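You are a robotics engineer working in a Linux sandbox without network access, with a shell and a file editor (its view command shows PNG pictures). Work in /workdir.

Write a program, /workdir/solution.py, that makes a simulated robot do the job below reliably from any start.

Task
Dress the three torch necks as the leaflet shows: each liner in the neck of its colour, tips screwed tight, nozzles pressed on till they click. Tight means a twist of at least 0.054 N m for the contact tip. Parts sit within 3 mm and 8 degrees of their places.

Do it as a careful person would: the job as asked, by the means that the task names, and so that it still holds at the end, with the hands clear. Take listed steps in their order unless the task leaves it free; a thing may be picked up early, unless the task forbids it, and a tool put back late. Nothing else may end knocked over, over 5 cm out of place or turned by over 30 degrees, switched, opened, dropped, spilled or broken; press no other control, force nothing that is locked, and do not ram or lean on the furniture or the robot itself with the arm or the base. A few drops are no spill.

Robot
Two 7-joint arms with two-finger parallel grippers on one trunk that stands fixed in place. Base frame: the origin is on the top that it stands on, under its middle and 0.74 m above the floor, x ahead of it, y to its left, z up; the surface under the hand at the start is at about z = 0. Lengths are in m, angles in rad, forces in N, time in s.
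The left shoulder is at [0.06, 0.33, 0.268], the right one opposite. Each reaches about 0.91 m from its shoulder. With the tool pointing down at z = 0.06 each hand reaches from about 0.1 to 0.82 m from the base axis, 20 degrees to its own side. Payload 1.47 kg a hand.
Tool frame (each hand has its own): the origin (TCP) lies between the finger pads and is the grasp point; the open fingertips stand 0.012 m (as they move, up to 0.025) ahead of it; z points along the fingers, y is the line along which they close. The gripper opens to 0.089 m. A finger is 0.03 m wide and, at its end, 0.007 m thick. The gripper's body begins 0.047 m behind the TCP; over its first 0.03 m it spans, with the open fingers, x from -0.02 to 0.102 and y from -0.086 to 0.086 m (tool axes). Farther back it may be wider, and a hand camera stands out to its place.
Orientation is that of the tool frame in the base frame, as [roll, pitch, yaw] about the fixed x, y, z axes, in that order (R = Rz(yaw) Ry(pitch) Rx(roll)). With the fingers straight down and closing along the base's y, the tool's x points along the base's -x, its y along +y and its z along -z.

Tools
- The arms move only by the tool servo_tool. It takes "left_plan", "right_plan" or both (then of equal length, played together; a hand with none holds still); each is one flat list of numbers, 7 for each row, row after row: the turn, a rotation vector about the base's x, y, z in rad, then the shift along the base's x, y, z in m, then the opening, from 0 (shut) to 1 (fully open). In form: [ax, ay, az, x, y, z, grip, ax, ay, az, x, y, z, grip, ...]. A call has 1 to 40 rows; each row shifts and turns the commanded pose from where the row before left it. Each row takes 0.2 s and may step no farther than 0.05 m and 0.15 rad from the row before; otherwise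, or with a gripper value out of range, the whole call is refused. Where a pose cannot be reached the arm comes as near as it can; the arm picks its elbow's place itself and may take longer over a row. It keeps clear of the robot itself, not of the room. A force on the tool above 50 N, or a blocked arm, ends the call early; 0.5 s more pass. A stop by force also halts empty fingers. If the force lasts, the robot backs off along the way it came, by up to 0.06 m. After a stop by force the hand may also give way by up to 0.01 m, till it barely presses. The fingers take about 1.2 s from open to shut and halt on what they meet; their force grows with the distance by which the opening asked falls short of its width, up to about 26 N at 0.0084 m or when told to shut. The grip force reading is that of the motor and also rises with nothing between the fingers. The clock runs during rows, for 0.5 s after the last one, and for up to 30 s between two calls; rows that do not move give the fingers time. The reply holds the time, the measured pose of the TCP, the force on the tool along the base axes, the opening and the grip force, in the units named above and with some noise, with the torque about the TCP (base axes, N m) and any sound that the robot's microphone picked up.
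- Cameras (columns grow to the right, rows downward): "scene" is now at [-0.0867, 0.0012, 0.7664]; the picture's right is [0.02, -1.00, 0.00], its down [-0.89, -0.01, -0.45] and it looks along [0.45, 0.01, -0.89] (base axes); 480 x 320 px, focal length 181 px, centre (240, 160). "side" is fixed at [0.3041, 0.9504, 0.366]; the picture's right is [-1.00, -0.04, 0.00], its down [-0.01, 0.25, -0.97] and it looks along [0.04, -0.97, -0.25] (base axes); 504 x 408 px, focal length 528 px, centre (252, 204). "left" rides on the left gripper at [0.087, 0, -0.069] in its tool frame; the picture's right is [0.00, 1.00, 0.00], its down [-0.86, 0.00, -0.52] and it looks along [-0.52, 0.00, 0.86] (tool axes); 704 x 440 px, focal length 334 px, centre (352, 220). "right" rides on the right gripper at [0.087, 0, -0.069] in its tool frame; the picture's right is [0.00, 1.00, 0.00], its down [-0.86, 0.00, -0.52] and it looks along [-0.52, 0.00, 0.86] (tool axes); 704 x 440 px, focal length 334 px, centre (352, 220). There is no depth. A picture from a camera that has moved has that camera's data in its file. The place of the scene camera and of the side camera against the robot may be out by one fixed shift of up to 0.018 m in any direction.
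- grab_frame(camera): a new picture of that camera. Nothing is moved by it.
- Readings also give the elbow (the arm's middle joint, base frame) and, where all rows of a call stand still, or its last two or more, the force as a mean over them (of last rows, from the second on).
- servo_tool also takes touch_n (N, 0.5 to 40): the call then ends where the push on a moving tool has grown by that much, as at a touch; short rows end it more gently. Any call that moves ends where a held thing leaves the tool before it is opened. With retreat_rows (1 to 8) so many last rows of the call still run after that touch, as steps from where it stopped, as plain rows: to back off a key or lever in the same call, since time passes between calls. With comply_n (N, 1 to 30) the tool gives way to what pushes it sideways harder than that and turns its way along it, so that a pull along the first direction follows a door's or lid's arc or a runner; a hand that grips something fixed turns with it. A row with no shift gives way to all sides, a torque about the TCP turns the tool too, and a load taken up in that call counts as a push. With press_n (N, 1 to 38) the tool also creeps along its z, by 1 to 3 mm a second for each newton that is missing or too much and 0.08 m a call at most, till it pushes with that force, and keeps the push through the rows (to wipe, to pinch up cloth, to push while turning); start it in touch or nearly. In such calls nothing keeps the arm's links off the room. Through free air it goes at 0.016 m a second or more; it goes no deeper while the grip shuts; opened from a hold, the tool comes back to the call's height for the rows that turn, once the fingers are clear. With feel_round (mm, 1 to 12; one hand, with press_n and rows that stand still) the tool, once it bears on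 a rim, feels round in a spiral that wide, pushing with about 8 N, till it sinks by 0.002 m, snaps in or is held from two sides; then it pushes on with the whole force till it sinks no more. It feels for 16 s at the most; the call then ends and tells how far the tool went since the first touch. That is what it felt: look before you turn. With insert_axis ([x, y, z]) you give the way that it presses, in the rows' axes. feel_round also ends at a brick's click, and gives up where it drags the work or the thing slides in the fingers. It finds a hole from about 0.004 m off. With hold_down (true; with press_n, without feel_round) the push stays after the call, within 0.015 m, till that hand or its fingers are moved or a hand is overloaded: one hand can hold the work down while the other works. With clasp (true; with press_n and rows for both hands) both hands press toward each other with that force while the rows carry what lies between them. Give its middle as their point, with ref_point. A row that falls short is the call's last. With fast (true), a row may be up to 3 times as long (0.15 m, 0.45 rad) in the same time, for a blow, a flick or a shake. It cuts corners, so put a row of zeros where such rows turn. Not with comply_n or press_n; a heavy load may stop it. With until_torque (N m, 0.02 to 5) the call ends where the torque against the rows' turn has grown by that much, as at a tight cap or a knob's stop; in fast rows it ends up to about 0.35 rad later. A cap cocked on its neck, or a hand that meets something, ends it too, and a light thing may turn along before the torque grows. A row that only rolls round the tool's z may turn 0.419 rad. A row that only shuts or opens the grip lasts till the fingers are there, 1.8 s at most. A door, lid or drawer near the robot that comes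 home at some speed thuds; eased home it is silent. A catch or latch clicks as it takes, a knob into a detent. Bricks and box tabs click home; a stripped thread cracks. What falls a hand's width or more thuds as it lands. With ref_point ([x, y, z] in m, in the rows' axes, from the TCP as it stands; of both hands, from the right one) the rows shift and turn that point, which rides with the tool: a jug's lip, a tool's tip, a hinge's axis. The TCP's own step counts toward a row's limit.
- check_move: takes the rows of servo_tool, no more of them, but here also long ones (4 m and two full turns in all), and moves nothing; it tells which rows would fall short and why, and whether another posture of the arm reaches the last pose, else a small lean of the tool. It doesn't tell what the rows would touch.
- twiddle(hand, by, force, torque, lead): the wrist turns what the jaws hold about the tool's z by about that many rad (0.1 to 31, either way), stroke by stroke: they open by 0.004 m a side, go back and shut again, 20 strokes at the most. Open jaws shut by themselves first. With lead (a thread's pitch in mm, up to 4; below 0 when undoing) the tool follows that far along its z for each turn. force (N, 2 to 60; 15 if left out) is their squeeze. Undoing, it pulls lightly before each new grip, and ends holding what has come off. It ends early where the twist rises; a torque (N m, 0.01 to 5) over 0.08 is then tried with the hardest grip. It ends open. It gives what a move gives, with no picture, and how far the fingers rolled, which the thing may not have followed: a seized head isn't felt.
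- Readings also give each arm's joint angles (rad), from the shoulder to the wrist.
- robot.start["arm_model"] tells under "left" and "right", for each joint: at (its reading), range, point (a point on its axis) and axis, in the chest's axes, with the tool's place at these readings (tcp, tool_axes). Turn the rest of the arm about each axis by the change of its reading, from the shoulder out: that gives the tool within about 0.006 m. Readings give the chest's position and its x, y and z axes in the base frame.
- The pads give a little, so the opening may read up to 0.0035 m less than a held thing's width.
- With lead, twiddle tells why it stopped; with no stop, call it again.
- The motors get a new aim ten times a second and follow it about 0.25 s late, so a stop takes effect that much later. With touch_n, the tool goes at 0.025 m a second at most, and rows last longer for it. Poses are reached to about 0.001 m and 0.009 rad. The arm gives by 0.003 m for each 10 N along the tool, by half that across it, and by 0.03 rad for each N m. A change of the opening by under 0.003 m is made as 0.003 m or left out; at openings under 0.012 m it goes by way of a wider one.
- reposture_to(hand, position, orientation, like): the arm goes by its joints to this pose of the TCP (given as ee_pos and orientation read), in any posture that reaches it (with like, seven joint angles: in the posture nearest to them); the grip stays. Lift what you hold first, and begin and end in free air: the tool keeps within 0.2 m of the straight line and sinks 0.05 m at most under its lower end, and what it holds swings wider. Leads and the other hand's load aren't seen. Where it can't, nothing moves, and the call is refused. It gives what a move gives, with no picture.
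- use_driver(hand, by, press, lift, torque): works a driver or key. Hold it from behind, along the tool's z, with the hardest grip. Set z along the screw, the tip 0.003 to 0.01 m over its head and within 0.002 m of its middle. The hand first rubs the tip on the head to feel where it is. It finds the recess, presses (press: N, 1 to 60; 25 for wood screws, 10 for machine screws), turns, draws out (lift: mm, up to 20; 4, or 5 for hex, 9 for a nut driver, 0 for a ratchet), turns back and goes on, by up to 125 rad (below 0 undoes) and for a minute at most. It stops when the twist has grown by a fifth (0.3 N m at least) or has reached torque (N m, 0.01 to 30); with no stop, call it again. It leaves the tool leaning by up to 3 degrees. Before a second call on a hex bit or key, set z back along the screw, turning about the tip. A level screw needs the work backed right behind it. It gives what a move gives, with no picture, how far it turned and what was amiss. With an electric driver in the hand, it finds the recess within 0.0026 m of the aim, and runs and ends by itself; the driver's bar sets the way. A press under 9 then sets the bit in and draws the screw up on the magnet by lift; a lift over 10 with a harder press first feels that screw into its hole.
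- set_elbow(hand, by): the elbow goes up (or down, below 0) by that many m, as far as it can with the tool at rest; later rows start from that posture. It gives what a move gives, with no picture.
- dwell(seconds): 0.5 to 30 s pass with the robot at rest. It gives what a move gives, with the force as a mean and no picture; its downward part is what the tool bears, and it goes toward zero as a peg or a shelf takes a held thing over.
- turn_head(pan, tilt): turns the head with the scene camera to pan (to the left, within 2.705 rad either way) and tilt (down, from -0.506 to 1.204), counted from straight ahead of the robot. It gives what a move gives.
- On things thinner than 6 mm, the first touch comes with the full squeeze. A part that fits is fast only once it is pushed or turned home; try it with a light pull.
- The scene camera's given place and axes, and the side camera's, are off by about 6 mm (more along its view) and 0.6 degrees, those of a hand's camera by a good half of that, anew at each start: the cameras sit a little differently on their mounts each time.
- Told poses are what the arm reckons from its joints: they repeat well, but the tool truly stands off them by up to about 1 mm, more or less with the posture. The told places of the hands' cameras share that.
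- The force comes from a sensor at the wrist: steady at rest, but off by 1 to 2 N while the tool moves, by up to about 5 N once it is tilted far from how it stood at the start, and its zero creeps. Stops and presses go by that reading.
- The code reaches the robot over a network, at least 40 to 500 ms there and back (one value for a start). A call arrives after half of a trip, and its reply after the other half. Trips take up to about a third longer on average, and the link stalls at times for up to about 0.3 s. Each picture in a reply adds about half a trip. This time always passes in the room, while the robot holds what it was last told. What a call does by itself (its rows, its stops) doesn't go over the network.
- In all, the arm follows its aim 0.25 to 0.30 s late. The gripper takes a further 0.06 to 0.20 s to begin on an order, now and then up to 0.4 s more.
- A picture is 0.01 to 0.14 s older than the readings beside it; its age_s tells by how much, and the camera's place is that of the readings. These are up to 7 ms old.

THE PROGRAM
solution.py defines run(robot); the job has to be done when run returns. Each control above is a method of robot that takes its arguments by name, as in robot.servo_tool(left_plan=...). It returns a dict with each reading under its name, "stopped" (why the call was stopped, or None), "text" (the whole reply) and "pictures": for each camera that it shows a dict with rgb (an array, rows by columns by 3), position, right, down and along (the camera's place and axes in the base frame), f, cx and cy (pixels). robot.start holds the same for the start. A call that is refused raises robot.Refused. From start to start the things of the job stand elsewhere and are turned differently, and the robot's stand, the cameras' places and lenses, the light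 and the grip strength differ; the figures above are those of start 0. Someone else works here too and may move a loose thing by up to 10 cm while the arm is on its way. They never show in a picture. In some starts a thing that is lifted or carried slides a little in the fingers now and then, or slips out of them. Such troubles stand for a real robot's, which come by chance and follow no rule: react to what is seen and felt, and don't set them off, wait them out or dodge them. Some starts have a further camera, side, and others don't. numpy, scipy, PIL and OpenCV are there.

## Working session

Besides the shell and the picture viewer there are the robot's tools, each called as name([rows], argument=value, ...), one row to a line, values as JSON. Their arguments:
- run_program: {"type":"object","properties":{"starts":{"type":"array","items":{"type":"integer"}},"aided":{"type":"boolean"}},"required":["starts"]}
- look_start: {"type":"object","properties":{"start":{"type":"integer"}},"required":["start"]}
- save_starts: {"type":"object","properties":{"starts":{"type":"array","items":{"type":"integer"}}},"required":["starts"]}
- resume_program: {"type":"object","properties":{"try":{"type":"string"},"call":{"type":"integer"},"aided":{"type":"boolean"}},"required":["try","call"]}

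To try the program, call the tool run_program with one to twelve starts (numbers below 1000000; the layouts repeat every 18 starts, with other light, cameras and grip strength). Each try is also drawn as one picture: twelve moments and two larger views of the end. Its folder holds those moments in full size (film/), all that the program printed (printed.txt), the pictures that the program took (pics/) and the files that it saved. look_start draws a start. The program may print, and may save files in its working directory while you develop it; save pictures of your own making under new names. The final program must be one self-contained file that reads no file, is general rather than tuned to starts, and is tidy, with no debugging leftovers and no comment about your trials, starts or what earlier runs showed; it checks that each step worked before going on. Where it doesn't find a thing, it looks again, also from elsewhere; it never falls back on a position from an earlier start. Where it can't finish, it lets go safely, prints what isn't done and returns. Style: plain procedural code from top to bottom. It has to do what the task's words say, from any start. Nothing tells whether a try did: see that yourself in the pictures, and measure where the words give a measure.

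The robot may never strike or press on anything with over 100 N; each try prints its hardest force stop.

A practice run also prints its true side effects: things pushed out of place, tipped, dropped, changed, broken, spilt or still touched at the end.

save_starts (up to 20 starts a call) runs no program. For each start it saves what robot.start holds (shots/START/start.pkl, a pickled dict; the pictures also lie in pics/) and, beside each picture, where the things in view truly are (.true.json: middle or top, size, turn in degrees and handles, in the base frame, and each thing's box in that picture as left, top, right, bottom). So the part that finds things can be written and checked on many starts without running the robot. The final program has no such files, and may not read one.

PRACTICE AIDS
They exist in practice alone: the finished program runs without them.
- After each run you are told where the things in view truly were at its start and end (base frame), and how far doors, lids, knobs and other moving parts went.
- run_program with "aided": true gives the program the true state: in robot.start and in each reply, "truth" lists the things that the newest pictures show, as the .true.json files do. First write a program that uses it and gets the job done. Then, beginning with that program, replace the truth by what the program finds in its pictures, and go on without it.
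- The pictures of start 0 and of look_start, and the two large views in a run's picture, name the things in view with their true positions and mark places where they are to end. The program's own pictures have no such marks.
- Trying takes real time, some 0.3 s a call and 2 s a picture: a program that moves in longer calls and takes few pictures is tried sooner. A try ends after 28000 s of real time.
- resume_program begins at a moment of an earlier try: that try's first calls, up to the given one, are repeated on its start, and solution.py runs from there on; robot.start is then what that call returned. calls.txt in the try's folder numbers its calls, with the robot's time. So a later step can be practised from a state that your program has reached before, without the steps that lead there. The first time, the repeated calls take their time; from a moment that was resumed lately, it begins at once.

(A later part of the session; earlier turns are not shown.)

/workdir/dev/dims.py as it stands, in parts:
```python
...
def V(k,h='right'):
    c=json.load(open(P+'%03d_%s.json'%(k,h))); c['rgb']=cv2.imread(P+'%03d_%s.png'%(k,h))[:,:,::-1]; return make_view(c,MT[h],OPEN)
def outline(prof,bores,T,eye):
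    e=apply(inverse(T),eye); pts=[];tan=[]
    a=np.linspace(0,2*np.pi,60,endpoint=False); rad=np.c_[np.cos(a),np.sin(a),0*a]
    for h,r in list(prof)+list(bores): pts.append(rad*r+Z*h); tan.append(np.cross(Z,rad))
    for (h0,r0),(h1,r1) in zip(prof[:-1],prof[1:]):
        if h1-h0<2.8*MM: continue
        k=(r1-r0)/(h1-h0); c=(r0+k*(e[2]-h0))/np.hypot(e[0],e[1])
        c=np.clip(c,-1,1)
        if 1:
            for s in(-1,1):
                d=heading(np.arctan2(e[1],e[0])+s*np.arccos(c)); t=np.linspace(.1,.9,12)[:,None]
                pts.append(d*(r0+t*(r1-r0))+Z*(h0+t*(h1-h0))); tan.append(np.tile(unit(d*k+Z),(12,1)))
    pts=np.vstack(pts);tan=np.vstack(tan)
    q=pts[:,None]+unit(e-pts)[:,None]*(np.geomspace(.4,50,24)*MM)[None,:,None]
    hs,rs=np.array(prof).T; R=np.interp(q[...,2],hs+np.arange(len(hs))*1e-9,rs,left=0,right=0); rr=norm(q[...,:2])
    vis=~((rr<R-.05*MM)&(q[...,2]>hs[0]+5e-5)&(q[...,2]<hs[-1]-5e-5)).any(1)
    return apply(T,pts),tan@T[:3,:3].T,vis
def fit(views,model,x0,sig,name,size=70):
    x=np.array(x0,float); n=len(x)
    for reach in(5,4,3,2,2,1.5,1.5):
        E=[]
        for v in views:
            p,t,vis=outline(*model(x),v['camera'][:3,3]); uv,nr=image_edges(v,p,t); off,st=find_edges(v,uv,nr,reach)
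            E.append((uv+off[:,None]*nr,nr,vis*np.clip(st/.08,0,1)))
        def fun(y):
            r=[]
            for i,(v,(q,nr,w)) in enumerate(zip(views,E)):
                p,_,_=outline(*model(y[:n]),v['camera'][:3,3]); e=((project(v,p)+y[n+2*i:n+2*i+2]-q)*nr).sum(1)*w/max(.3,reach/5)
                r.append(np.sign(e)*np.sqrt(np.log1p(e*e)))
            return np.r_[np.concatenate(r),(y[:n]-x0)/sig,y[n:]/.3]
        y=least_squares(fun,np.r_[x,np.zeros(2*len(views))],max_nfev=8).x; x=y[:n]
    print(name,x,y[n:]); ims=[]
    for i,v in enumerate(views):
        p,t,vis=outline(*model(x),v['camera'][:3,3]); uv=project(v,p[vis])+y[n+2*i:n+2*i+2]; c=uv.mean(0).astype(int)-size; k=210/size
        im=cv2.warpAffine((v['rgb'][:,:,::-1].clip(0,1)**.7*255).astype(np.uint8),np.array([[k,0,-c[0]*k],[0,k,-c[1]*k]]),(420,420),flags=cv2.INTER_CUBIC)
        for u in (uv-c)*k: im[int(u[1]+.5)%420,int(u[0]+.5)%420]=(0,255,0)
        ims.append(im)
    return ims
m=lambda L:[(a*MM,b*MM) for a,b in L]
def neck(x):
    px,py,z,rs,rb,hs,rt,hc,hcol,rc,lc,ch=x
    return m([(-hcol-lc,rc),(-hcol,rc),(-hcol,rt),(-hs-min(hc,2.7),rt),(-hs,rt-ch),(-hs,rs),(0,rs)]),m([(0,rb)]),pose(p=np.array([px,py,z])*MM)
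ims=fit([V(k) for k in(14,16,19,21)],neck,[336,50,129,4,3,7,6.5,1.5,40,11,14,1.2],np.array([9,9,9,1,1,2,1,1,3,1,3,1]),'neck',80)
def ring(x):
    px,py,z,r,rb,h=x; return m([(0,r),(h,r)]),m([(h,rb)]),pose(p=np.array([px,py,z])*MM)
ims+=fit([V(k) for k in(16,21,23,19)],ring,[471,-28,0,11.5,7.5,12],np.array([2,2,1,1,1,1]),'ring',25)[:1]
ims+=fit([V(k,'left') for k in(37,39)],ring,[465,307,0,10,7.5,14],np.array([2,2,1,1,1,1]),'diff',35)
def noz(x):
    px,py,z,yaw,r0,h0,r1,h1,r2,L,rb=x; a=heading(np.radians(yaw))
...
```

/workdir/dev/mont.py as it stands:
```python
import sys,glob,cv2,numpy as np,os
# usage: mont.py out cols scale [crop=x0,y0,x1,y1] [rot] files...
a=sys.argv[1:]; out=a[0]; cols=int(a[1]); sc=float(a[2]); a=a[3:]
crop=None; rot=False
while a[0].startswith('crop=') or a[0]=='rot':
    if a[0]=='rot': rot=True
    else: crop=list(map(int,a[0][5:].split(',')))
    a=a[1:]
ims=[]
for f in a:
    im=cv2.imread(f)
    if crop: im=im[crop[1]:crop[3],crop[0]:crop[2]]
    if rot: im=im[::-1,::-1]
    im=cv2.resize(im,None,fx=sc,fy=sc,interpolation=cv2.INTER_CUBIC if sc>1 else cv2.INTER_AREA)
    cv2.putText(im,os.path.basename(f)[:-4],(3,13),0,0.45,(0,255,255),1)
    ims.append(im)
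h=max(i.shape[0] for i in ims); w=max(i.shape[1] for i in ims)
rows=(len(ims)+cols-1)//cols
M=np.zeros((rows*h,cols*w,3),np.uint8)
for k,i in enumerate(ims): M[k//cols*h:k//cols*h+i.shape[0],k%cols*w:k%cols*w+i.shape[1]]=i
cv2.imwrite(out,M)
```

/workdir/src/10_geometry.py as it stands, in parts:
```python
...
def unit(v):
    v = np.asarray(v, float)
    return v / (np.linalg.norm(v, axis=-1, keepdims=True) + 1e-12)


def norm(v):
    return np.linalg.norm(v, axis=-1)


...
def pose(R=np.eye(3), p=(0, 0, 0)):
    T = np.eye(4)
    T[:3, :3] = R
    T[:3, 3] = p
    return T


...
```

View /workdir/v/m.png

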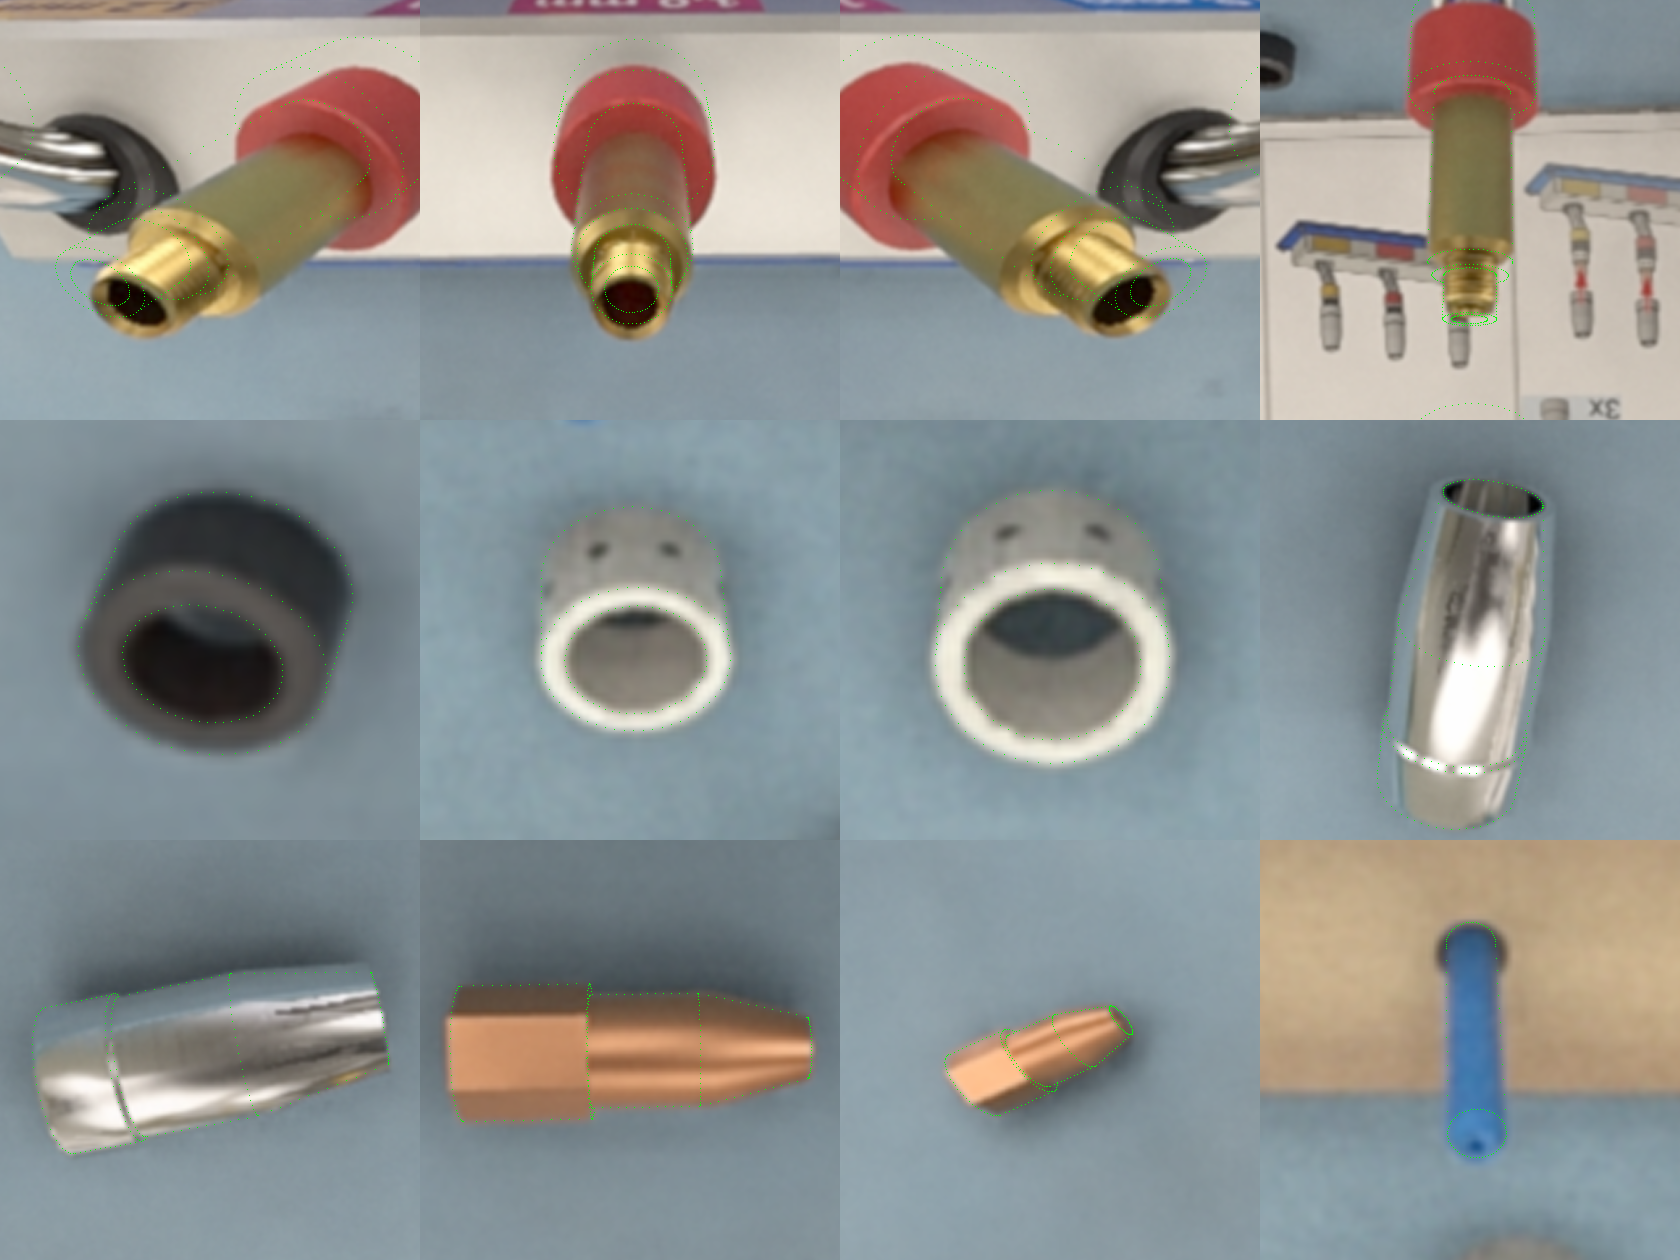

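```bash
cd /workdir; python3 - <<'E'
s=open('dev/dims.py').read()
s=s[:s.index("ims=fit([V(k) for k in(14,16,19,21)],neck")]
s+='''
VS={k:V(k) for k in (14,16,19,21,23)}
def ray(v,u):
    return v['camera'][:3,3],unit(v['camera'][:3,:3]@np.r_[(np.array(u)-v['centre'])/v['f'],1])
def tri(rs):
    A=sum(np.eye(3)-np.outer(d,d) for o,d in rs); b=sum((np.eye(3)-np.outer(d,d))@o for o,d in rs)
    p=np.linalg.solve(A,b); return p*1000,np.array([np.linalg.norm(np.cross(p-o,d))*1000 for o,d in rs])
def mm(k,x,y):
    ox={14:0,16:915,21:0,23:915}[k]; oy={14:0,16:0,21:572,23:572}[k]
    return ray(VS[k],[703.5-(x-ox+.5)/1.3,439.5-(y-oy+.5)/1.3])
m_=mm
print('blue',tri([m_(14,443,283),m_(16,974,288),m_(21,190,732),m_(23,1128,951)]))
print('red',tri([m_(14,843,283),m_(16,1378,284),m_(21,464,732),m_(23,1375,950)]))
print('yel',tri([m_(16,1779,281),m_(21,735,732),m_(23,1621,950)]))
print('plate FL',tri([m_(14,333,478),m_(16,1055,484),m_(21,129,1047),m_(23,1154,947)]))
print('plate FR',tri([m_(16,1694,476),m_(21,790,1041),m_(23,1594,946)]))
print('plate BL',tri([m_(14,354,304),m_(23,1157,813)]))
print('bar FL',tri([m_(14,361,413),m_(16,1072,431),m_(21,173,964),m_(23,1158,927)]))
print('bar BL',tri([m_(14,376,307),m_(16,1115,308),m_(21,223,897),m_(23,1162,835)]))
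print('screw FL',tri([m_(14,349,458),m_(16,1071,462),m_(21,152,1025)]))
print('boss red',tri([m_(14,651,344),m_(21,462,913),m_(23,1373,873)]))
print('red liner',tri([m_(14,181,241),m_(21,76,841),m_(23,981,793)]))
print('hole',tri([m_(14,214,278),m_(21,98,890),m_(23,1029,800)]))
print('block corner',tri([m_(14,253,310),m_(21,131,907),m_(23,1069,828)]))
print('block corner2',tri([m_(14,266,254),m_(21,153,877),m_(23,1069,774)]))
p=tri([m_(14,843,283),m_(16,1378,284),m_(21,464,732),m_(23,1375,950)])[0]
ims=fit([V(k) for k in(14,16,19,21)],neck,[*p,4,3,8,6.5,1.5,38,11,14,1.2],np.array([9,9,9,1,1,2,1,1,3,1,3,1]),'neck',70)
cv2.imwrite('/workdir/v/m.png',np.hstack(ims))
'''
open('dev/dims2.py','w').write(s.replace('in(5,4,3,2,2,1.5,1.5)','in(8,8,6,5,4,3,2,2,1.5,1.5)'))
E
OMP_NUM_THREADS=1 python3 dev/dims2.py
```

```text
blue (array([340.15, 135.35, 126.  ]), array([0.5 , 0.4 , 0.17, 0.3 ]))
red (array([340.26,  50.34, 125.99]), array([0.35, 0.22, 0.28, 0.34]))
yel (array([340.51, -34.58, 125.97]), array([0.25, 0.15, 0.13]))
plate FL (array([316.45, 184.62,   6.86]), array([0.42, 0.82, 0.56, 1.58]))
plate FR (array([317.63, -84.51,   6.86]), array([0.84, 1.11, 1.84]))
plate BL (array([399.31, 184.64,   7.02]), array([0.31, 0.31]))
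bar FL (array([334.01, 168.43,  34.26]), array([2.74, 3.29, 1.04, 1.93]))
bar BL (array([384.71, 168.79,  31.86]), array([0.53, 1.96, 1.88, 0.52]))
screw FL (array([323.92, 177.64,  10.77]), array([0.07, 0.11, 0.17]))
boss red (array([363.67,  50.63,  37.19]), array([0.37, 0.58, 0.3 ]))
red liner (array([405.1 , 250.79,  53.53]), array([0.59, 0.43, 0.43]))
hole (array([405.39, 251.69,  22.29]), array([0.76, 0.62, 0.4 ]))
block corner (array([389.36, 227.23,  21.77]), array([1.53, 2.56, 1.08]))
block corner2 (array([420.65, 230.  ,  20.89]), array([0.76, 1.18, 0.88]))
neck [339.86  50.25 125.67   3.38   3.28   6.86   6.89   1.34  32.83  11.26  15.24   1.26] [ 0.67  1.4  -0.05 -0.22 -0.05  0.61  0.53 -0.54]
```

View /workdir/v/m.png

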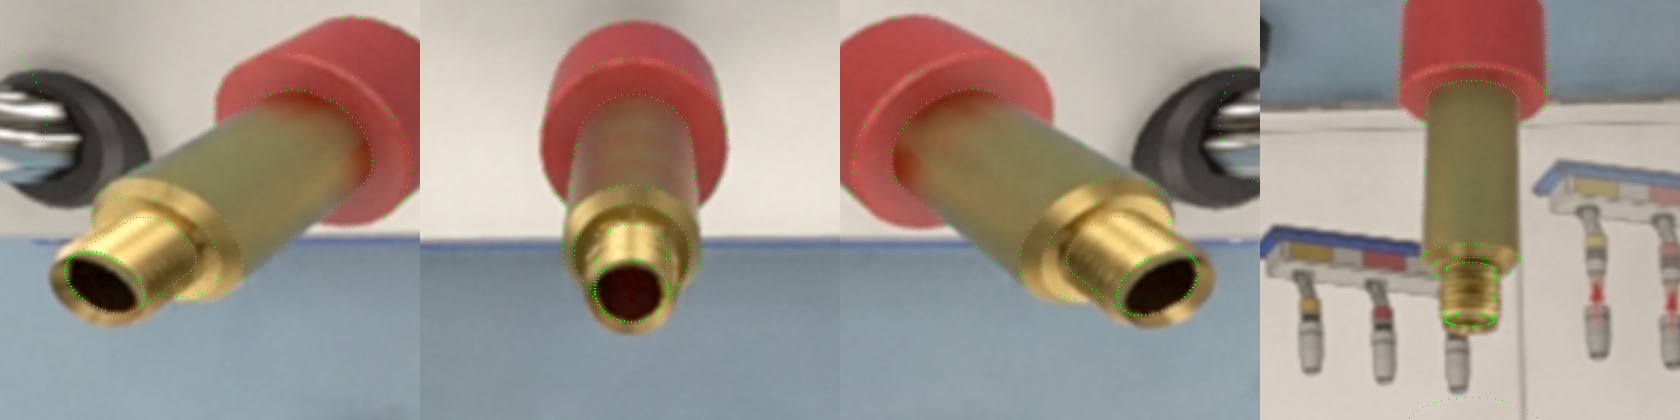

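```bash
cd /workdir; python3 - <<'E'
s=open('dev/dims2.py').read()
s=s[:s.index("VS={k")]
s+='''
def neck(x):
    px,py,z,rs,rb,hs,rt,hc,hcol,rc,lc,ch,d=x
    return m([(-hcol-lc,rc),(-hcol,rc),(-hcol,rt),(-hs-min(hc,2.7),rt),(-hs,rt-ch),(-hs,rs),(0,rs)]),m([(-d,rb)]),pose(p=np.array([px,py,z])*MM)
ims=[]
for y,ks in((50.3,(14,16,19,21)),(135.3,(14,16,21,23)),(-34.6,(16,19,21,23))):
  ims+=fit([V(k) for k in ks],neck,[340.1,y,127,4.3,3.2,8.3,6.8,1.4,34,11.2,15,1.3,1],np.array([9,9,9,1,1,2,1,1,3,1,3,1,1]),'neck',60)
cv2.imwrite('/workdir/v/m.png',np.vstack([np.hstack(ims[:4]),np.hstack(ims[4:8])]))
'''
open('dev/dims3.py','w').write(s.replace('in(8,8,6,5,4,3,2,2,1.5,1.5)','in(3,2,2,1.5,1.5)').replace('def outline(prof,bores,T,eye):','def outline(prof,bores,T,eye):').replace("vis=~((rr<R-.05*MM)&","vis=~((rr<R-.05*MM)&((rr>3.9*MM)|(q[...,2]<-2*MM))&"))
E
OMP_NUM_THREADS=1 python3 dev/dims3.py
```

```text
neck [340.09  50.3  126.57   4.3    2.93   7.42   6.92   1.73  33.7   11.28  15.36   1.14   0.59] [ 0.34  0.99 -0.25 -0.49  0.1   0.12  0.41 -0.68]
neck [340.13 135.15 126.86   3.78   3.2    8.1    6.91   1.71  34.17  11.33  15.6    1.15   1.43] [ 0.1   0.88  0.15 -0.56  0.77 -0.39  1.    0.12]
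neck [340.5  -34.66 126.66   3.74   3.09   8.09   6.93   1.63  34.13  11.39  15.51   1.21   1.29] [-0.31 -0.46  0.45  0.16  0.23 -0.24  0.57 -0.04]
```

View /workdir/v/m.png

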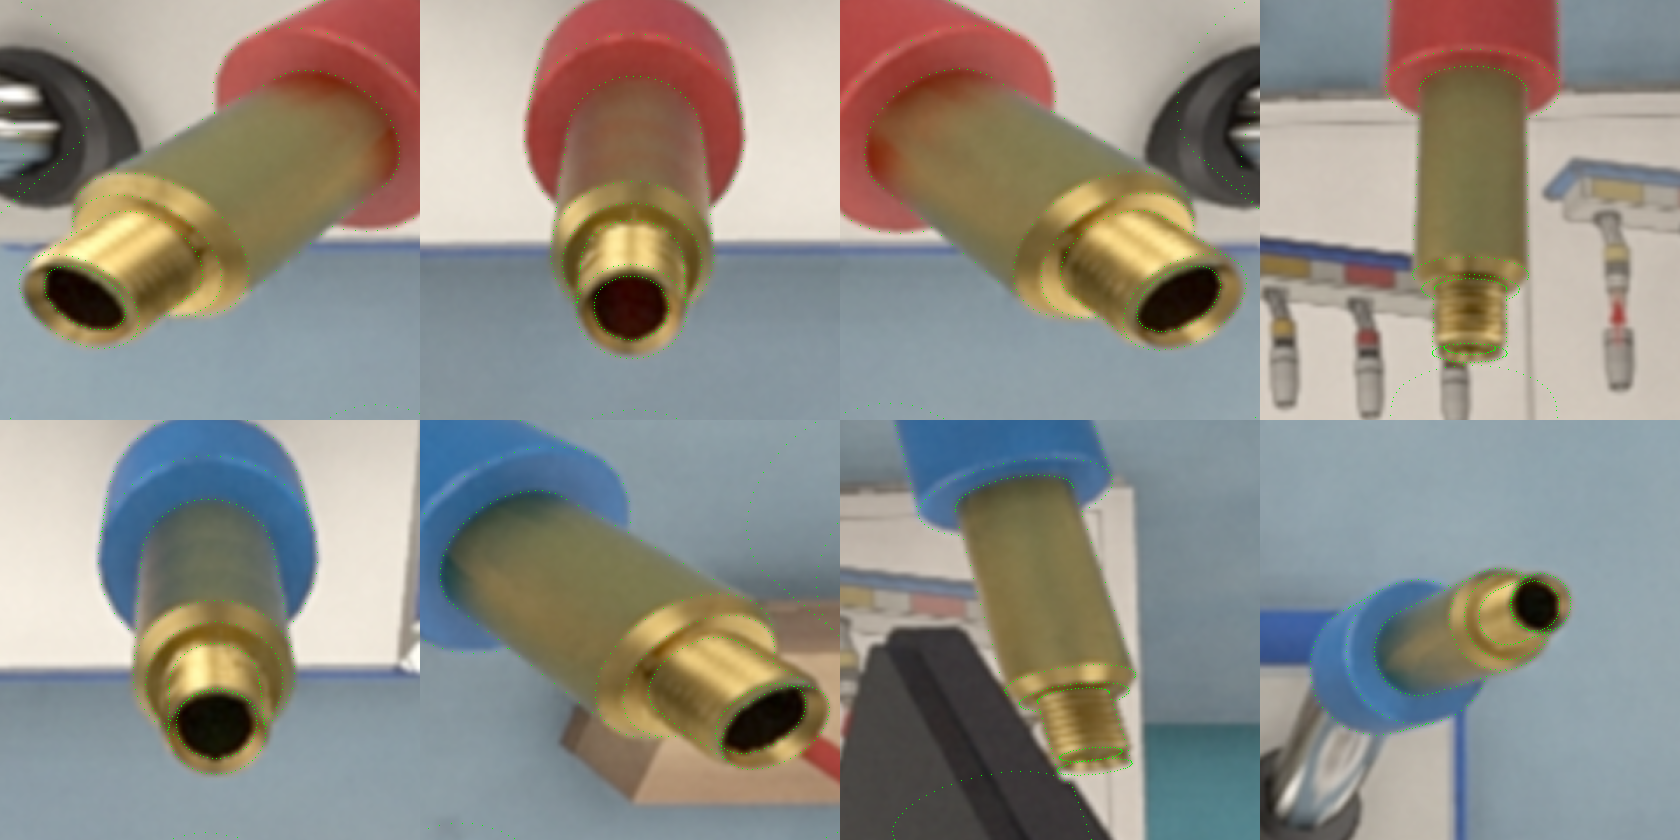

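```bash
cd /workdir; cat > dev/lib1.py <<'E'
import numpy as np, cv2, pickle
from scipy.spatial.transform import Rotation as Rot
np.set_printoptions(suppress=True,linewidth=200)
def rpy(o): return Rot.from_euler('xyz',o).as_matrix()
DOWN=np.diag([-1.,1.,-1.])
def Rz(a): return Rot.from_rotvec([0,0,a]).as_matrix()
def Ry(a): return Rot.from_rotvec([0,a,0]).as_matrix()
def Rx(a): return Rot.from_rotvec([a,0,0]).as_matrix()
CAM=np.array([0.08665,0,-0.0697]); ALONG=np.array([-0.517,0,0.856])
LOG=open('log.txt','w')
def log(*a): print(*a,file=LOG,flush=True)
def tipz(w): return 0.011+np.sqrt(.055**2-(.0355-(.0888-w)/2)**2)-.042
class H:
    def __init__(s,robot):
        s.r=robot; s.last=robot.start; s.g={h:(robot.start[h+'_grip_width']/0.0888 if robot.start[h+'_gripper_force']<5 else 0) for h in('left','right')}
    def pose(s,h): return np.array(s.last[h+'_ee_pos']),rpy(s.last[h+'_orientation'])
    def rep(s,h,tag=''):
        r=s.last; extra=[l for l in r['text'].split('\n') if not any(l.startswith(k) for k in('left_','right_','clock','chest','head','left joints','right joints'))]
        log(tag,h[0],r['clock'],(np.array(r[h+'_ee_pos'])*1000).round(1),np.round(Rot.from_matrix(s.pose(h)[1]@DOWN).as_rotvec(),3),'F',r[h+'_ft_force'],'T',r[h+'_ft_torque'],'w',r[h+'_grip_width'],r[h+'_gripper_force'],extra or '')
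    def rows(s,h,rows,tag='',**kw):
        s.last=s.r.servo_tool(**{h+'_plan':[float(x) for r in rows for x in list(r)+[min(1,s.g[h])]]},**kw); s.rep(h,tag); return s.last
    def go(s,h,p=None,R=None,g=None,step=0.04,tag='',hold=0,**kw):
        p0,R0=s.pose(h)
        if R is None: R=R0
        if p is None: p=p0
        if g is not None: s.g[h]=g/.0888
        rv=Rot.from_matrix(R@R0.T).as_rotvec(); d=np.array(p)-p0
        n=int(min(40-hold,max(1,np.ceil(np.linalg.norm(d)/step),np.ceil(np.linalg.norm(rv)/0.14))))
        return s.rows(h,[list(rv/n)+list(d/n)]*n+[[0]*6]*hold,tag,**kw)
    def by(s,h,d,**kw): return s.go(h,s.pose(h)[0]+np.array(d)/1000,**kw)
    def snap(s,c,names=()):
        r=s.r.grab_frame(camera=c)
        for t in r.get('truth',[]):
            if any(n in t['name'] for n in names) and np.hypot(t['centre'][0]-.34,t['centre'][1]-.05)<.11: log('    truth',t['name'],t['centre'],t['tilt'],t['yaw'],t['foot_top_z'])
        return r
    def look(s,h,pt,dist,yaw,pitch):
        R=Rz(yaw)@Ry(pitch)@DOWN
        s.go(h,np.array(pt)-R@(ALONG*dist+CAM),R)
E
cat dev/lib1.py > solution.py; cat >> solution.py <<'E'
def run(robot):
    h=H(robot); L='left'; R='right'
    h.go(R,[0.3,-0.25,0.3],DOWN)
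    h.go(L,[0.33,0.3,0.1],DOWN,0.025)
    for d in ([.2,0,0],[.2,0,0],[.2,0,0],[-.2,0,0],[-.2,0,0],[0,.5,0],[0,-.5,0],[0,0,.3],[0,0,-.3],[2,0,0],[-2,0,0]):
        h.rows(L,[[0,0,0]+[x/1000 for x in d]],str(d))
    h.go(L,[0.33,0.3,0.03],DOWN)
    h.by(L,[0,0,-12],step=.0004,touch_n=3,tag='touch')
    h.rows(L,[[0]*6]*2,'still')
    h.by(L,[0,0,-1],tag='-1')
    h.by(L,[0,0,1],tag='+1')
    h.by(L,[0,0,70])
    N=np.array([.340,.050,.127])
    h.look(R,N,0.17,1.0,-0.7); h.go(R,h.pose(R)[0]+[-.03,-.05,0]); h.snap(R)
    # liner
    h.go(L,[.405,.25,.10],DOWN); h.go(L,[.405,.25,.063],DOWN); h.snap(L)
    h.go(L,g=0,tag='grip'); h.snap(L)
    h.by(L,[0,0,25],step=.005,tag='lift'); h.go(L,[.405,.25,.21])
    h.go(L,[.34,.05,.21],DOWN); h.go(L,[.34,.05,.127+.059+.003],DOWN); h.go(L,[.34,.05,.127+.059+.003],DOWN); h.snap(L); h.snap(R,['liner'])
    h.by(L,[0,0,-10],step=.0005,touch_n=4,tag='in'); h.snap(R,['liner'])
    h.go(L,[.34,.05,.153],step=.001,touch_n=4,tag='in'); h.snap(R,['liner'])
    h.go(L,g=.025,hold=3,tag='open'); h.by(L,[0,0,40]); h.snap(L,['liner']); h.snap(R,['liner'])
    for name,p,zb in(('ring',[.235,.213],.093),('diff',[.465,.307],.105)):
        h.go(L,[.34,.2,.2],DOWN,.04); h.go(L,p+[.12],DOWN); h.go(L,p+[.026],DOWN); h.snap(L)
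        h.go(L,g=0,tag='grip'); h.go(L,p+[.19]); h.go(L,[.34,.05,.19]);h.go(L,[.34,.05,.127+.026+.012],DOWN); h.snap(L); h.snap(R,[name])
        h.go(L,[.34,.05,.146],step=.002,touch_n=4,tag='in')
        h.go(L,[.34,.05,.138],step=.0005,touch_n=4,tag='in'); h.snap(R,[name])
        h.go(L,[.34,.05,zb+.024],step=.0008,touch_n=4,tag='in'); h.snap(R,[name])
        h.go(L,g=.04,hold=3,tag='open'); h.go(L,[.34,.05,.19]); h.snap(L,[name]); h.snap(R,[name,'liner'])
    h.go(L,[.34,.25,.25])
E
cat > dev/last.sh <<'E'
#!/bin/bash
ls -d /workdir/runs/* | sort | tail -${1:-1}
E
chmod +x dev/last.sh
```

```text
(no output)
```

run_program(starts=[0], aided=true)

```text
start 0: the program ran to its end; ended at 108 s after 81 calls; force stops 0; side effects: none; picture: runs/004_start0/film.png
truly, at the start (base frame, m): blue wire liner middle [0.405, 0.3, 0.029], turned -90.0 degrees; insulator ring middle [0.471, -0.028, 0.006], turned 171.0 degrees; gas diffuser middle [0.512, 0.34, 0.007], turned 4.0 degrees; red wire liner middle [0.405, 0.25, 0.029], turned -90.0 degrees; insulator ring middle [0.235, 0.213, 0.006], turned 19.0 degrees; gas diffuser middle [0.465, 0.307, 0.007], turned 158.0 degrees; yellow wire liner middle [0.405, 0.35, 0.029], turned -90.0 degrees; insulator ring middle [0.254, 0.375, 0.006], turned 44.0 degrees; gas diffuser middle [0.474, 0.145, 0.007], turned 175.0 degrees; contact tip middle [0.183, 0.0, 0.006], turned -104.0 degrees; plated nozzle middle [0.361, -0.248, 0.013], turned 172.0 degrees; contact tip middle [0.261, -0.163, 0.006], turned 114.0 degrees; plated nozzle middle [0.109, -0.22, 0.013], turned -59.0 degrees; contact tip middle [0.18, -0.356, 0.006], turned -160.0 degrees; plated nozzle middle [0.293, 0.012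, 0.013], turned 71.0 degrees; leaflet middle [0.614, 0.065, 0.133], turned -87.0 degrees
truly, at the end (base frame, m): blue wire liner middle [0.403, 0.301, 0.029], turned -86.0 degrees; insulator ring middle [0.471, -0.028, 0.006], turned 171.0 degrees; gas diffuser middle [0.512, 0.34, 0.007], turned 4.0 degrees; red wire liner middle [0.438, 0.309, 0.014], turned 154.0 degrees; insulator ring middle [0.235, 0.213, 0.006], turned 19.0 degrees; gas diffuser middle [0.34, 0.05, 0.099], turned 140.0 degrees; yellow wire liner middle [0.405, 0.35, 0.029], turned -90.0 degrees; insulator ring middle [0.254, 0.375, 0.006], turned 44.0 degrees; gas diffuser middle [0.474, 0.145, 0.007], turned 175.0 degrees; contact tip middle [0.183, 0.0, 0.006], turned -104.0 degrees; plated nozzle middle [0.361, -0.248, 0.013], turned 172.0 degrees; contact tip middle [0.261, -0.163, 0.006], turned 114.0 degrees; plated nozzle middle [0.109, -0.22, 0.013], turned -59.0 degrees; contact tip middle [0.18, -0.356, 0.006], turned -160.0 degrees; plated nozzle middle [0.293, 0.012, 0.013], turned 71.0 degrees; leaflet middle [0.614, 0.065, 0.133], turned -87.0 degrees
```

```bash
cd /workdir; D=$(dev/last.sh); cat $D/log.txt | cut -c1-260; ls $D/pics/*.png | xargs -n1 basename | tr '\n' ' '
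```

```text
 r 2.3 [ 299.8 -250.6  300.2] [ 0.002 -0.002  0.001] F [0.0, 0.1, -0.4] T [-0.02, 0.02, 0.0] w 0.0888 0.0 
 l 4.7 [328.9 300.2  99.9] [ 0.002  0.003 -0.001] F [-0.1, 0.1, -0.2] T [-0.01, 0.0, 0.0] w 0.0248 0.1 
[0.2, 0, 0] l 5.8 [329.3 300.1 100.2] [ 0.     0.002 -0.002] F [0.1, 0.1, 0.3] T [-0.01, 0.01, 0.0] w 0.0248 0.2 
[0.2, 0, 0] l 6.7 [330.2 300.3  99.9] [ 0.     0.002 -0.002] F [0.3, -0.1, 0.1] T [0.01, 0.04, 0.0] w 0.0248 0.0 
[0.2, 0, 0] l 7.7 [330.3 300.3  99.9] [ 0.     0.002 -0.002] F [0.0, 0.1, 0.1] T [-0.01, 0.0, 0.01] w 0.0248 0.0 
[-0.2, 0, 0] l 8.7 [330.3 300.3  99.9] [ 0.     0.002 -0.002] F [0.1, -0.2, 0.1] T [0.03, 0.01, -0.01] w 0.0248 0.1 
[-0.2, 0, 0] l 9.7 [330.3 300.3  99.9] [ 0.     0.002 -0.002] F [0.2, -0.1, 0.0] T [0.02, 0.03, 0.0] w 0.0248 0.1 
[0, 0.5, 0] l 10.6 [330.3 300.3  99.9] [ 0.     0.002 -0.002] F [0.1, -0.1, 0.0] T [0.01, 0.01, -0.01] w 0.0248 0.1 
[0, -0.5, 0] l 11.6 [330.3 300.3  99.9] [ 0.     0.002 -0.002] F [0.0, -0.1, 0.0] T [0.02, 0.0, 0.0] w 0.0248 0.1 
[0, 0, 0.3] l 12.6 [330.3 300.3  99.9] [ 0.     0.002 -0.002] F [0.2, -0.1, 0.1] T [0.02, 0.03, 0.0] w 0.0248 0.1 
[0, 0, -0.3] l 13.6 [330.3 300.3  99.9] [ 0.     0.002 -0.002] F [0.1, -0.1, -0.2] T [0.01, 0.02, -0.01] w 0.0248 0.1 
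[2, 0, 0] l 14.6 [331.4 300.2  99.9] [ 0.     0.002 -0.002] F [0.1, -0.2, 0.0] T [0.02, 0.02, 0.0] w 0.0248 0.0 
[-2, 0, 0] l 15.6 [330.4 300.2  99.9] [ 0.     0.002 -0.002] F [0.0, 0.0, 0.0] T [0.0, 0.01, 0.0] w 0.0248 0.1 
 l 17.0 [329.8 300.3  29.9] [ 0.    -0.004 -0.002] F [0.5, 0.0, 0.0] T [0.0, 0.08, 0.0] w 0.0248 0.1 
touch l 20.8 [329.5 300.3  25.1] [-0.002 -0.004 -0.002] F [0.5, 0.0, 0.5] T [0.0, 0.04, 0.0] w 0.0248 0.1 ["stopped in row 15 (left hand): the force on the tool changed by as much as was asked; the commanded pose now lies on the row's line, as far along as the
still l 22.0 [329.5 300.3  25.1] [-0.002 -0.004 -0.002] F [0.2, 0.1, 0.4] T [-0.01, 0.01, 0.0] w 0.0248 0.2 
-1 l 23.0 [329.5 300.3  25.1] [ 0.    -0.002 -0.002] F [-0.8, -0.1, 3.3] T [0.03, 0.07, 0.01] w 0.0248 0.1 
+1 l 24.1 [329.4 300.2  25.1] [-0.002 -0.004 -0.002] F [0.2, -0.2, 0.5] T [0.01, 0.05, 0.01] w 0.0248 0.1 
 l 25.2 [329.1 300.3  94.9] [-0.002 -0.007 -0.002] F [0.0, 0.1, -0.1] T [-0.02, 0.0, 0.0] w 0.0248 0.1 
 r 27.9 [312.6   8.2 184.3] [ 0.346 -0.639  0.958] F [-0.8, 0.7, 0.3] T [-0.08, -0.06, -0.1] w 0.0888 0.0 
 r 29.1 [283.6 -42.5 184.4] [ 0.349 -0.643  0.955] F [-0.4, 0.4, 0.3] T [-0.07, -0.03, -0.05] w 0.0888 0.0 
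 l 30.8 [406.1 249.8 100.4] [-0.001  0.002 -0.001] F [0.4, -0.5, 0.2] T [0.07, 0.04, 0.0] w 0.0248 0.0 
 l 31.8 [404.4 250.3  63.2] [-0.002  0.002 -0.001] F [0.0, -0.2, -0.2] T [0.03, 0.02, 0.01] w 0.0248 0.0 
grip l 33.7 [404.5 250.4  63.2] [-0.001  0.    -0.001] F [0.2, 0.1, -0.1] T [-0.01, 0.03, 0.0] w 0.0048 24.1 
lift l 35.7 [404.3 250.   88.2] [-0.001  0.    -0.001] F [0.3, -0.2, -0.3] T [0.03, 0.04, 0.0] w 0.0048 24.2 
 l 37.3 [405.2 249.8 210.1] [-0.002 -0.003  0.002] F [0.0, -0.2, -0.1] T [0.03, 0.0, 0.0] w 0.0 20.8 ['stopped in row 4 (left hand): the held thing left the tool; the commanded pose is now the measured one']
 l 39.3 [342.1  56.3 210.2] [ 0.002 -0.003 -0.   ] F [0.1, -0.4, 0.3] T [0.06, 0.04, -0.01] w 0.0 20.5 ["left hand out of reach, approached as far as the arm can: row 6 (row 6: the arm would meet the robot's body; short by 0.007 m and 0.0 rad)"]
 l 40.3 [341.2  55.4 203.5] [-0.002 -0.     0.   ] F [0.2, -0.2, -0.1] T [0.02, 0.03, 0.01] w 0.0 21.5 ["left hand out of reach, approached as far as the arm can: row 1 (row 1: the arm would meet the robot's body; short by 0.015 m and 0.0 rad)"]
 l 41.3 [341.2  55.3 203.7] [-0.002 -0.002  0.   ] F [0.3, -0.4, 0.1] T [0.05, 0.04, 0.01] w 0.0 20.8 ["left hand out of reach, approached as far as the arm can: row 1 (row 1: the arm would meet the robot's body; short by 0.016 m and 0.0 rad)"]
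in l 46.9 [341.4  54.9 192.8] [-0.002 -0.002  0.   ] F [0.3, -0.6, 0.0] T [0.09, 0.04, 0.0] w 0.0 21.1 
in l 56.0 [341.3  50.9 152.8] [0.001 0.    0.002] F [-0.2, -0.1, 0.1] T [0.02, -0.03, 0.0] w 0.0 20.9 
open l 58.2 [341.3  50.8 153. ] [-0.002 -0.002  0.002] F [-0.1, -0.2, 0.1] T [0.03, -0.01, 0.0] w 0.0248 0.1 
 l 59.4 [341.3  51.7 183.3] [-0.002 -0.002  0.002] F [0.1, -0.2, -0.1] T [0.03, 0.01, 0.0] w 0.0248 0.0 ["left hand out of reach, approached as far as the arm can: row 2 (row 2: the arm would meet the robot's body; short by 0.01 m and 0.0 rad)"]
 l 61.7 [339.4 199.7 199.6] [-0.002  0.002 -0.002] F [0.2, -0.7, 0.0] T [0.11, 0.04, 0.0] w 0.04 0.0 
 l 63.3 [235.8 213.6 120.2] [ 0.002 -0.002 -0.001] F [0.2, -0.2, 0.1] T [0.03, 0.03, 0.01] w 0.04 0.0 
 l 64.3 [235.9 213.4 120. ] [ 0.002 -0.    -0.002] F [-0.1, -0.3, 0.0] T [0.04, -0.02, 0.0] w 0.04 0.0 ["left hand out of reach, approached as far as the arm can: row 1 (row 1: the arm would meet the robot's body; short by 0.031 m and 0.0 rad)"]
grip l 66.1 [235.9 213.5 120. ] [ 0.002 -0.    -0.002] F [0.0, -0.3, -0.2] T [0.04, 0.0, 0.0] w 0.0 21.4 
 l 67.1 [235.8 212.5 143.6] [ 0.002 -0.    -0.002] F [0.0, -0.3, -0.1] T [0.04, 0.01, 0.0] w 0.0 20.6 ["left hand out of reach, approached as far as the arm can: row 1 (row 1: the arm would meet the robot's body; short by 0.012 m and 0.0 rad)"]
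 l 68.9 [338.5  52.  188.8] [ 0.006  0.001 -0.002] F [-0.1, -0.5, -0.2] T [0.07, -0.02, 0.0] w 0.0 21.5 
 l 69.9 [339.8  50.6 165.7] [ 0.002  0.002 -0.002] F [0.0, -0.1, -0.1] T [0.02, 0.01, 0.0] w 0.0 20.7 
in l 73.2 [339.9  49.5 150.3] [ 0.004 -0.    -0.002] F [-0.5, -0.2, 0.9] T [0.04, -0.02, 0.0] w 0.0 21.2 ["stopped in row 10 (left hand): the force on the tool changed by as much as was asked; the commanded pose now lies on the row's line, as far along as the 
in l 74.9 [339.9  49.5 150.3] [ 0.004 -0.    -0.002] F [-0.3, -0.2, 0.8] T [0.06, 0.01, 0.0] w 0.0 21.2 ["stopped in row 5 (left hand): the force on the tool changed by as much as was asked; the commanded pose now lies on the row's line, as far along as the to
in l 76.7 [339.9  49.5 150.3] [ 0.004 -0.    -0.002] F [-0.3, -0.3, 0.9] T [0.08, -0.01, 0.0] w 0.0 20.6 ["stopped in row 4 (left hand): the force on the tool changed by as much as was asked; the commanded pose now lies on the row's line, as far along as the t
open l 79.4 [339.9  49.5 150.2] [ 0.002 -0.    -0.002] F [-0.1, -0.1, 0.2] T [0.01, -0.01, 0.01] w 0.04 0.0 
 l 80.4 [339.6  49.9 182.3] [ 0.002 -0.002 -0.002] F [0.1, -0.3, -0.3] T [0.04, 0.01, 0.0] w 0.04 0.1 ["left hand out of reach, approached as far as the arm can: row 1 (row 1: the arm would meet the robot's body; short by 0.009 m and 0.0 rad)"]
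 l 82.7 [339.9 200.5 199.2] [-0.005  0.001 -0.002] F [0.3, -0.4, -0.2] T [0.04, 0.05, 0.0] w 0.04 0.1 
 l 84.6 [465.3 306.5 120.5] [-0.006  0.007  0.005] F [0.0, 0.1, 0.3] T [-0.02, 0.0, 0.0] w 0.04 0.0 
 l 86.0 [464.4 306.9  25. ] [ 0.006 -0.002 -0.006] F [-0.1, -0.2, -0.3] T [0.04, 0.0, 0.0] w 0.04 0.1 
grip l 88.0 [464.6 307.1  25.5] [ 0.006 -0.005 -0.006] F [0.0, -0.5, 0.6] T [0.05, -0.03, 0.0] w 0.0196 26.2 
 l 89.8 [464.7 307.7 190.2] [ 0.006 -0.005 -0.006] F [0.0, -0.1, -0.4] T [0.02, -0.01, 0.0] w 0.0196 25.9 
 l 92.2 [342.   53.3 190. ] [ 0.006 -0.005 -0.006] F [0.1, -0.2, -0.3] T [0.03, 0.02, 0.0] w 0.0196 25.5 ["left hand out of reach, approached as far as the arm can: row 8 (row 8: the arm would meet the robot's body; short by 0.004 m and 0.0 rad)"]
 l 93.1 [340.2  50.3 165.1] [0.004 0.003 0.006] F [0.0, 0.0, -0.2] T [0.0, 0.0, 0.0] w 0.0196 25.8 
    truth gas diffuser [0.343, 0.05, 0.146] 0 157.0 [0.139, 0.153]
in l 96.5 [340.1  50.  145.3] [0.004 0.003 0.004] F [0.0, -0.4, 0.2] T [0.06, 0.0, 0.01] w 0.0196 26.4 
in l 99.3 [340.1  50.  143.6] [0.004 0.003 0.004] F [-0.1, 0.1, 0.6] T [0.02, 0.0, 0.01] w 0.0196 26.1 ["stopped in row 10 (left hand): the force on the tool changed by as much as was asked; the commanded pose now lies on the row's line, as far along as the to
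    truth gas diffuser [0.343, 0.05, 0.125] 1 157.0 [0.118, 0.132]
in l 101.1 [340.1  49.9 143.6] [0.004 0.003 0.004] F [-0.1, -0.2, 0.4] T [0.05, -0.01, 0.0] w 0.0196 25.6 ["stopped in row 4 (left hand): the force on the tool changed by as much as was asked; the commanded pose now lies on the row's line, as far along as the 
    truth gas diffuser [0.343, 0.05, 0.125] 1 157.0 [0.118, 0.132]
open l 103.4 [340.1  49.9 143.5] [0.004 0.003 0.004] F [0.1, -0.2, 0.2] T [0.03, 0.01, 0.0] w 0.0404 0.0 
 l 104.6 [340.2  50.2 172.7] [0.004 0.002 0.006] F [0.0, -0.3, -0.1] T [0.05, 0.0, -0.01] w 0.0404 0.2 ["left hand out of reach, approached as far as the arm can: row 2 (row 2: the arm would meet the robot's body; short by 0.017 m and 0.0 rad)"]
    truth gas diffuser [0.34, 0.05, 0.099] 0 140.0 [0.092, 0.106]
    truth gas diffuser [0.34, 0.05, 0.099] 0 140.0 [0.092, 0.106]
 l 107.4 [340.2 249.9 249.9] [0.002 0.003 0.006] F [0.3, -0.4, 0.1] T [0.06, 0.05, 0.0] w 0.0404 0.1 
000_left.png 000_right.png 000_scene.png 000_side.png 027_right.png 030_left.png 032_left.png 040_left.png 041_right.png 044_right.png 047_right.png 050_left.png 051_right.png 056_left.png 062_left.png 063_right.png 067_right.png 069_right.png 073_left.png 074_right.png 079_left.png 085_left.png 086_right.png 090_right.png 092_right.png 096_left.png 097_right.png 
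```

```bash
cd /workdir; P=runs/004_start0/pics; python3 dev/mont.py v/m.png 4 1.6 crop=212,110,492,440 $P/030_left.png $P/032_left.png $P/079_left.png $P/085_left.png $P/086_right.png $P/090_right.png $P/096_left.png $P/097_right.png; grep -o 'stopped in row 15.*' runs/004_start0/log.txt
```

```text
stopped in row 15 (left hand): the force on the tool changed by as much as was asked; the commanded pose now lies on the row's line, as far along as the tool got"]
```

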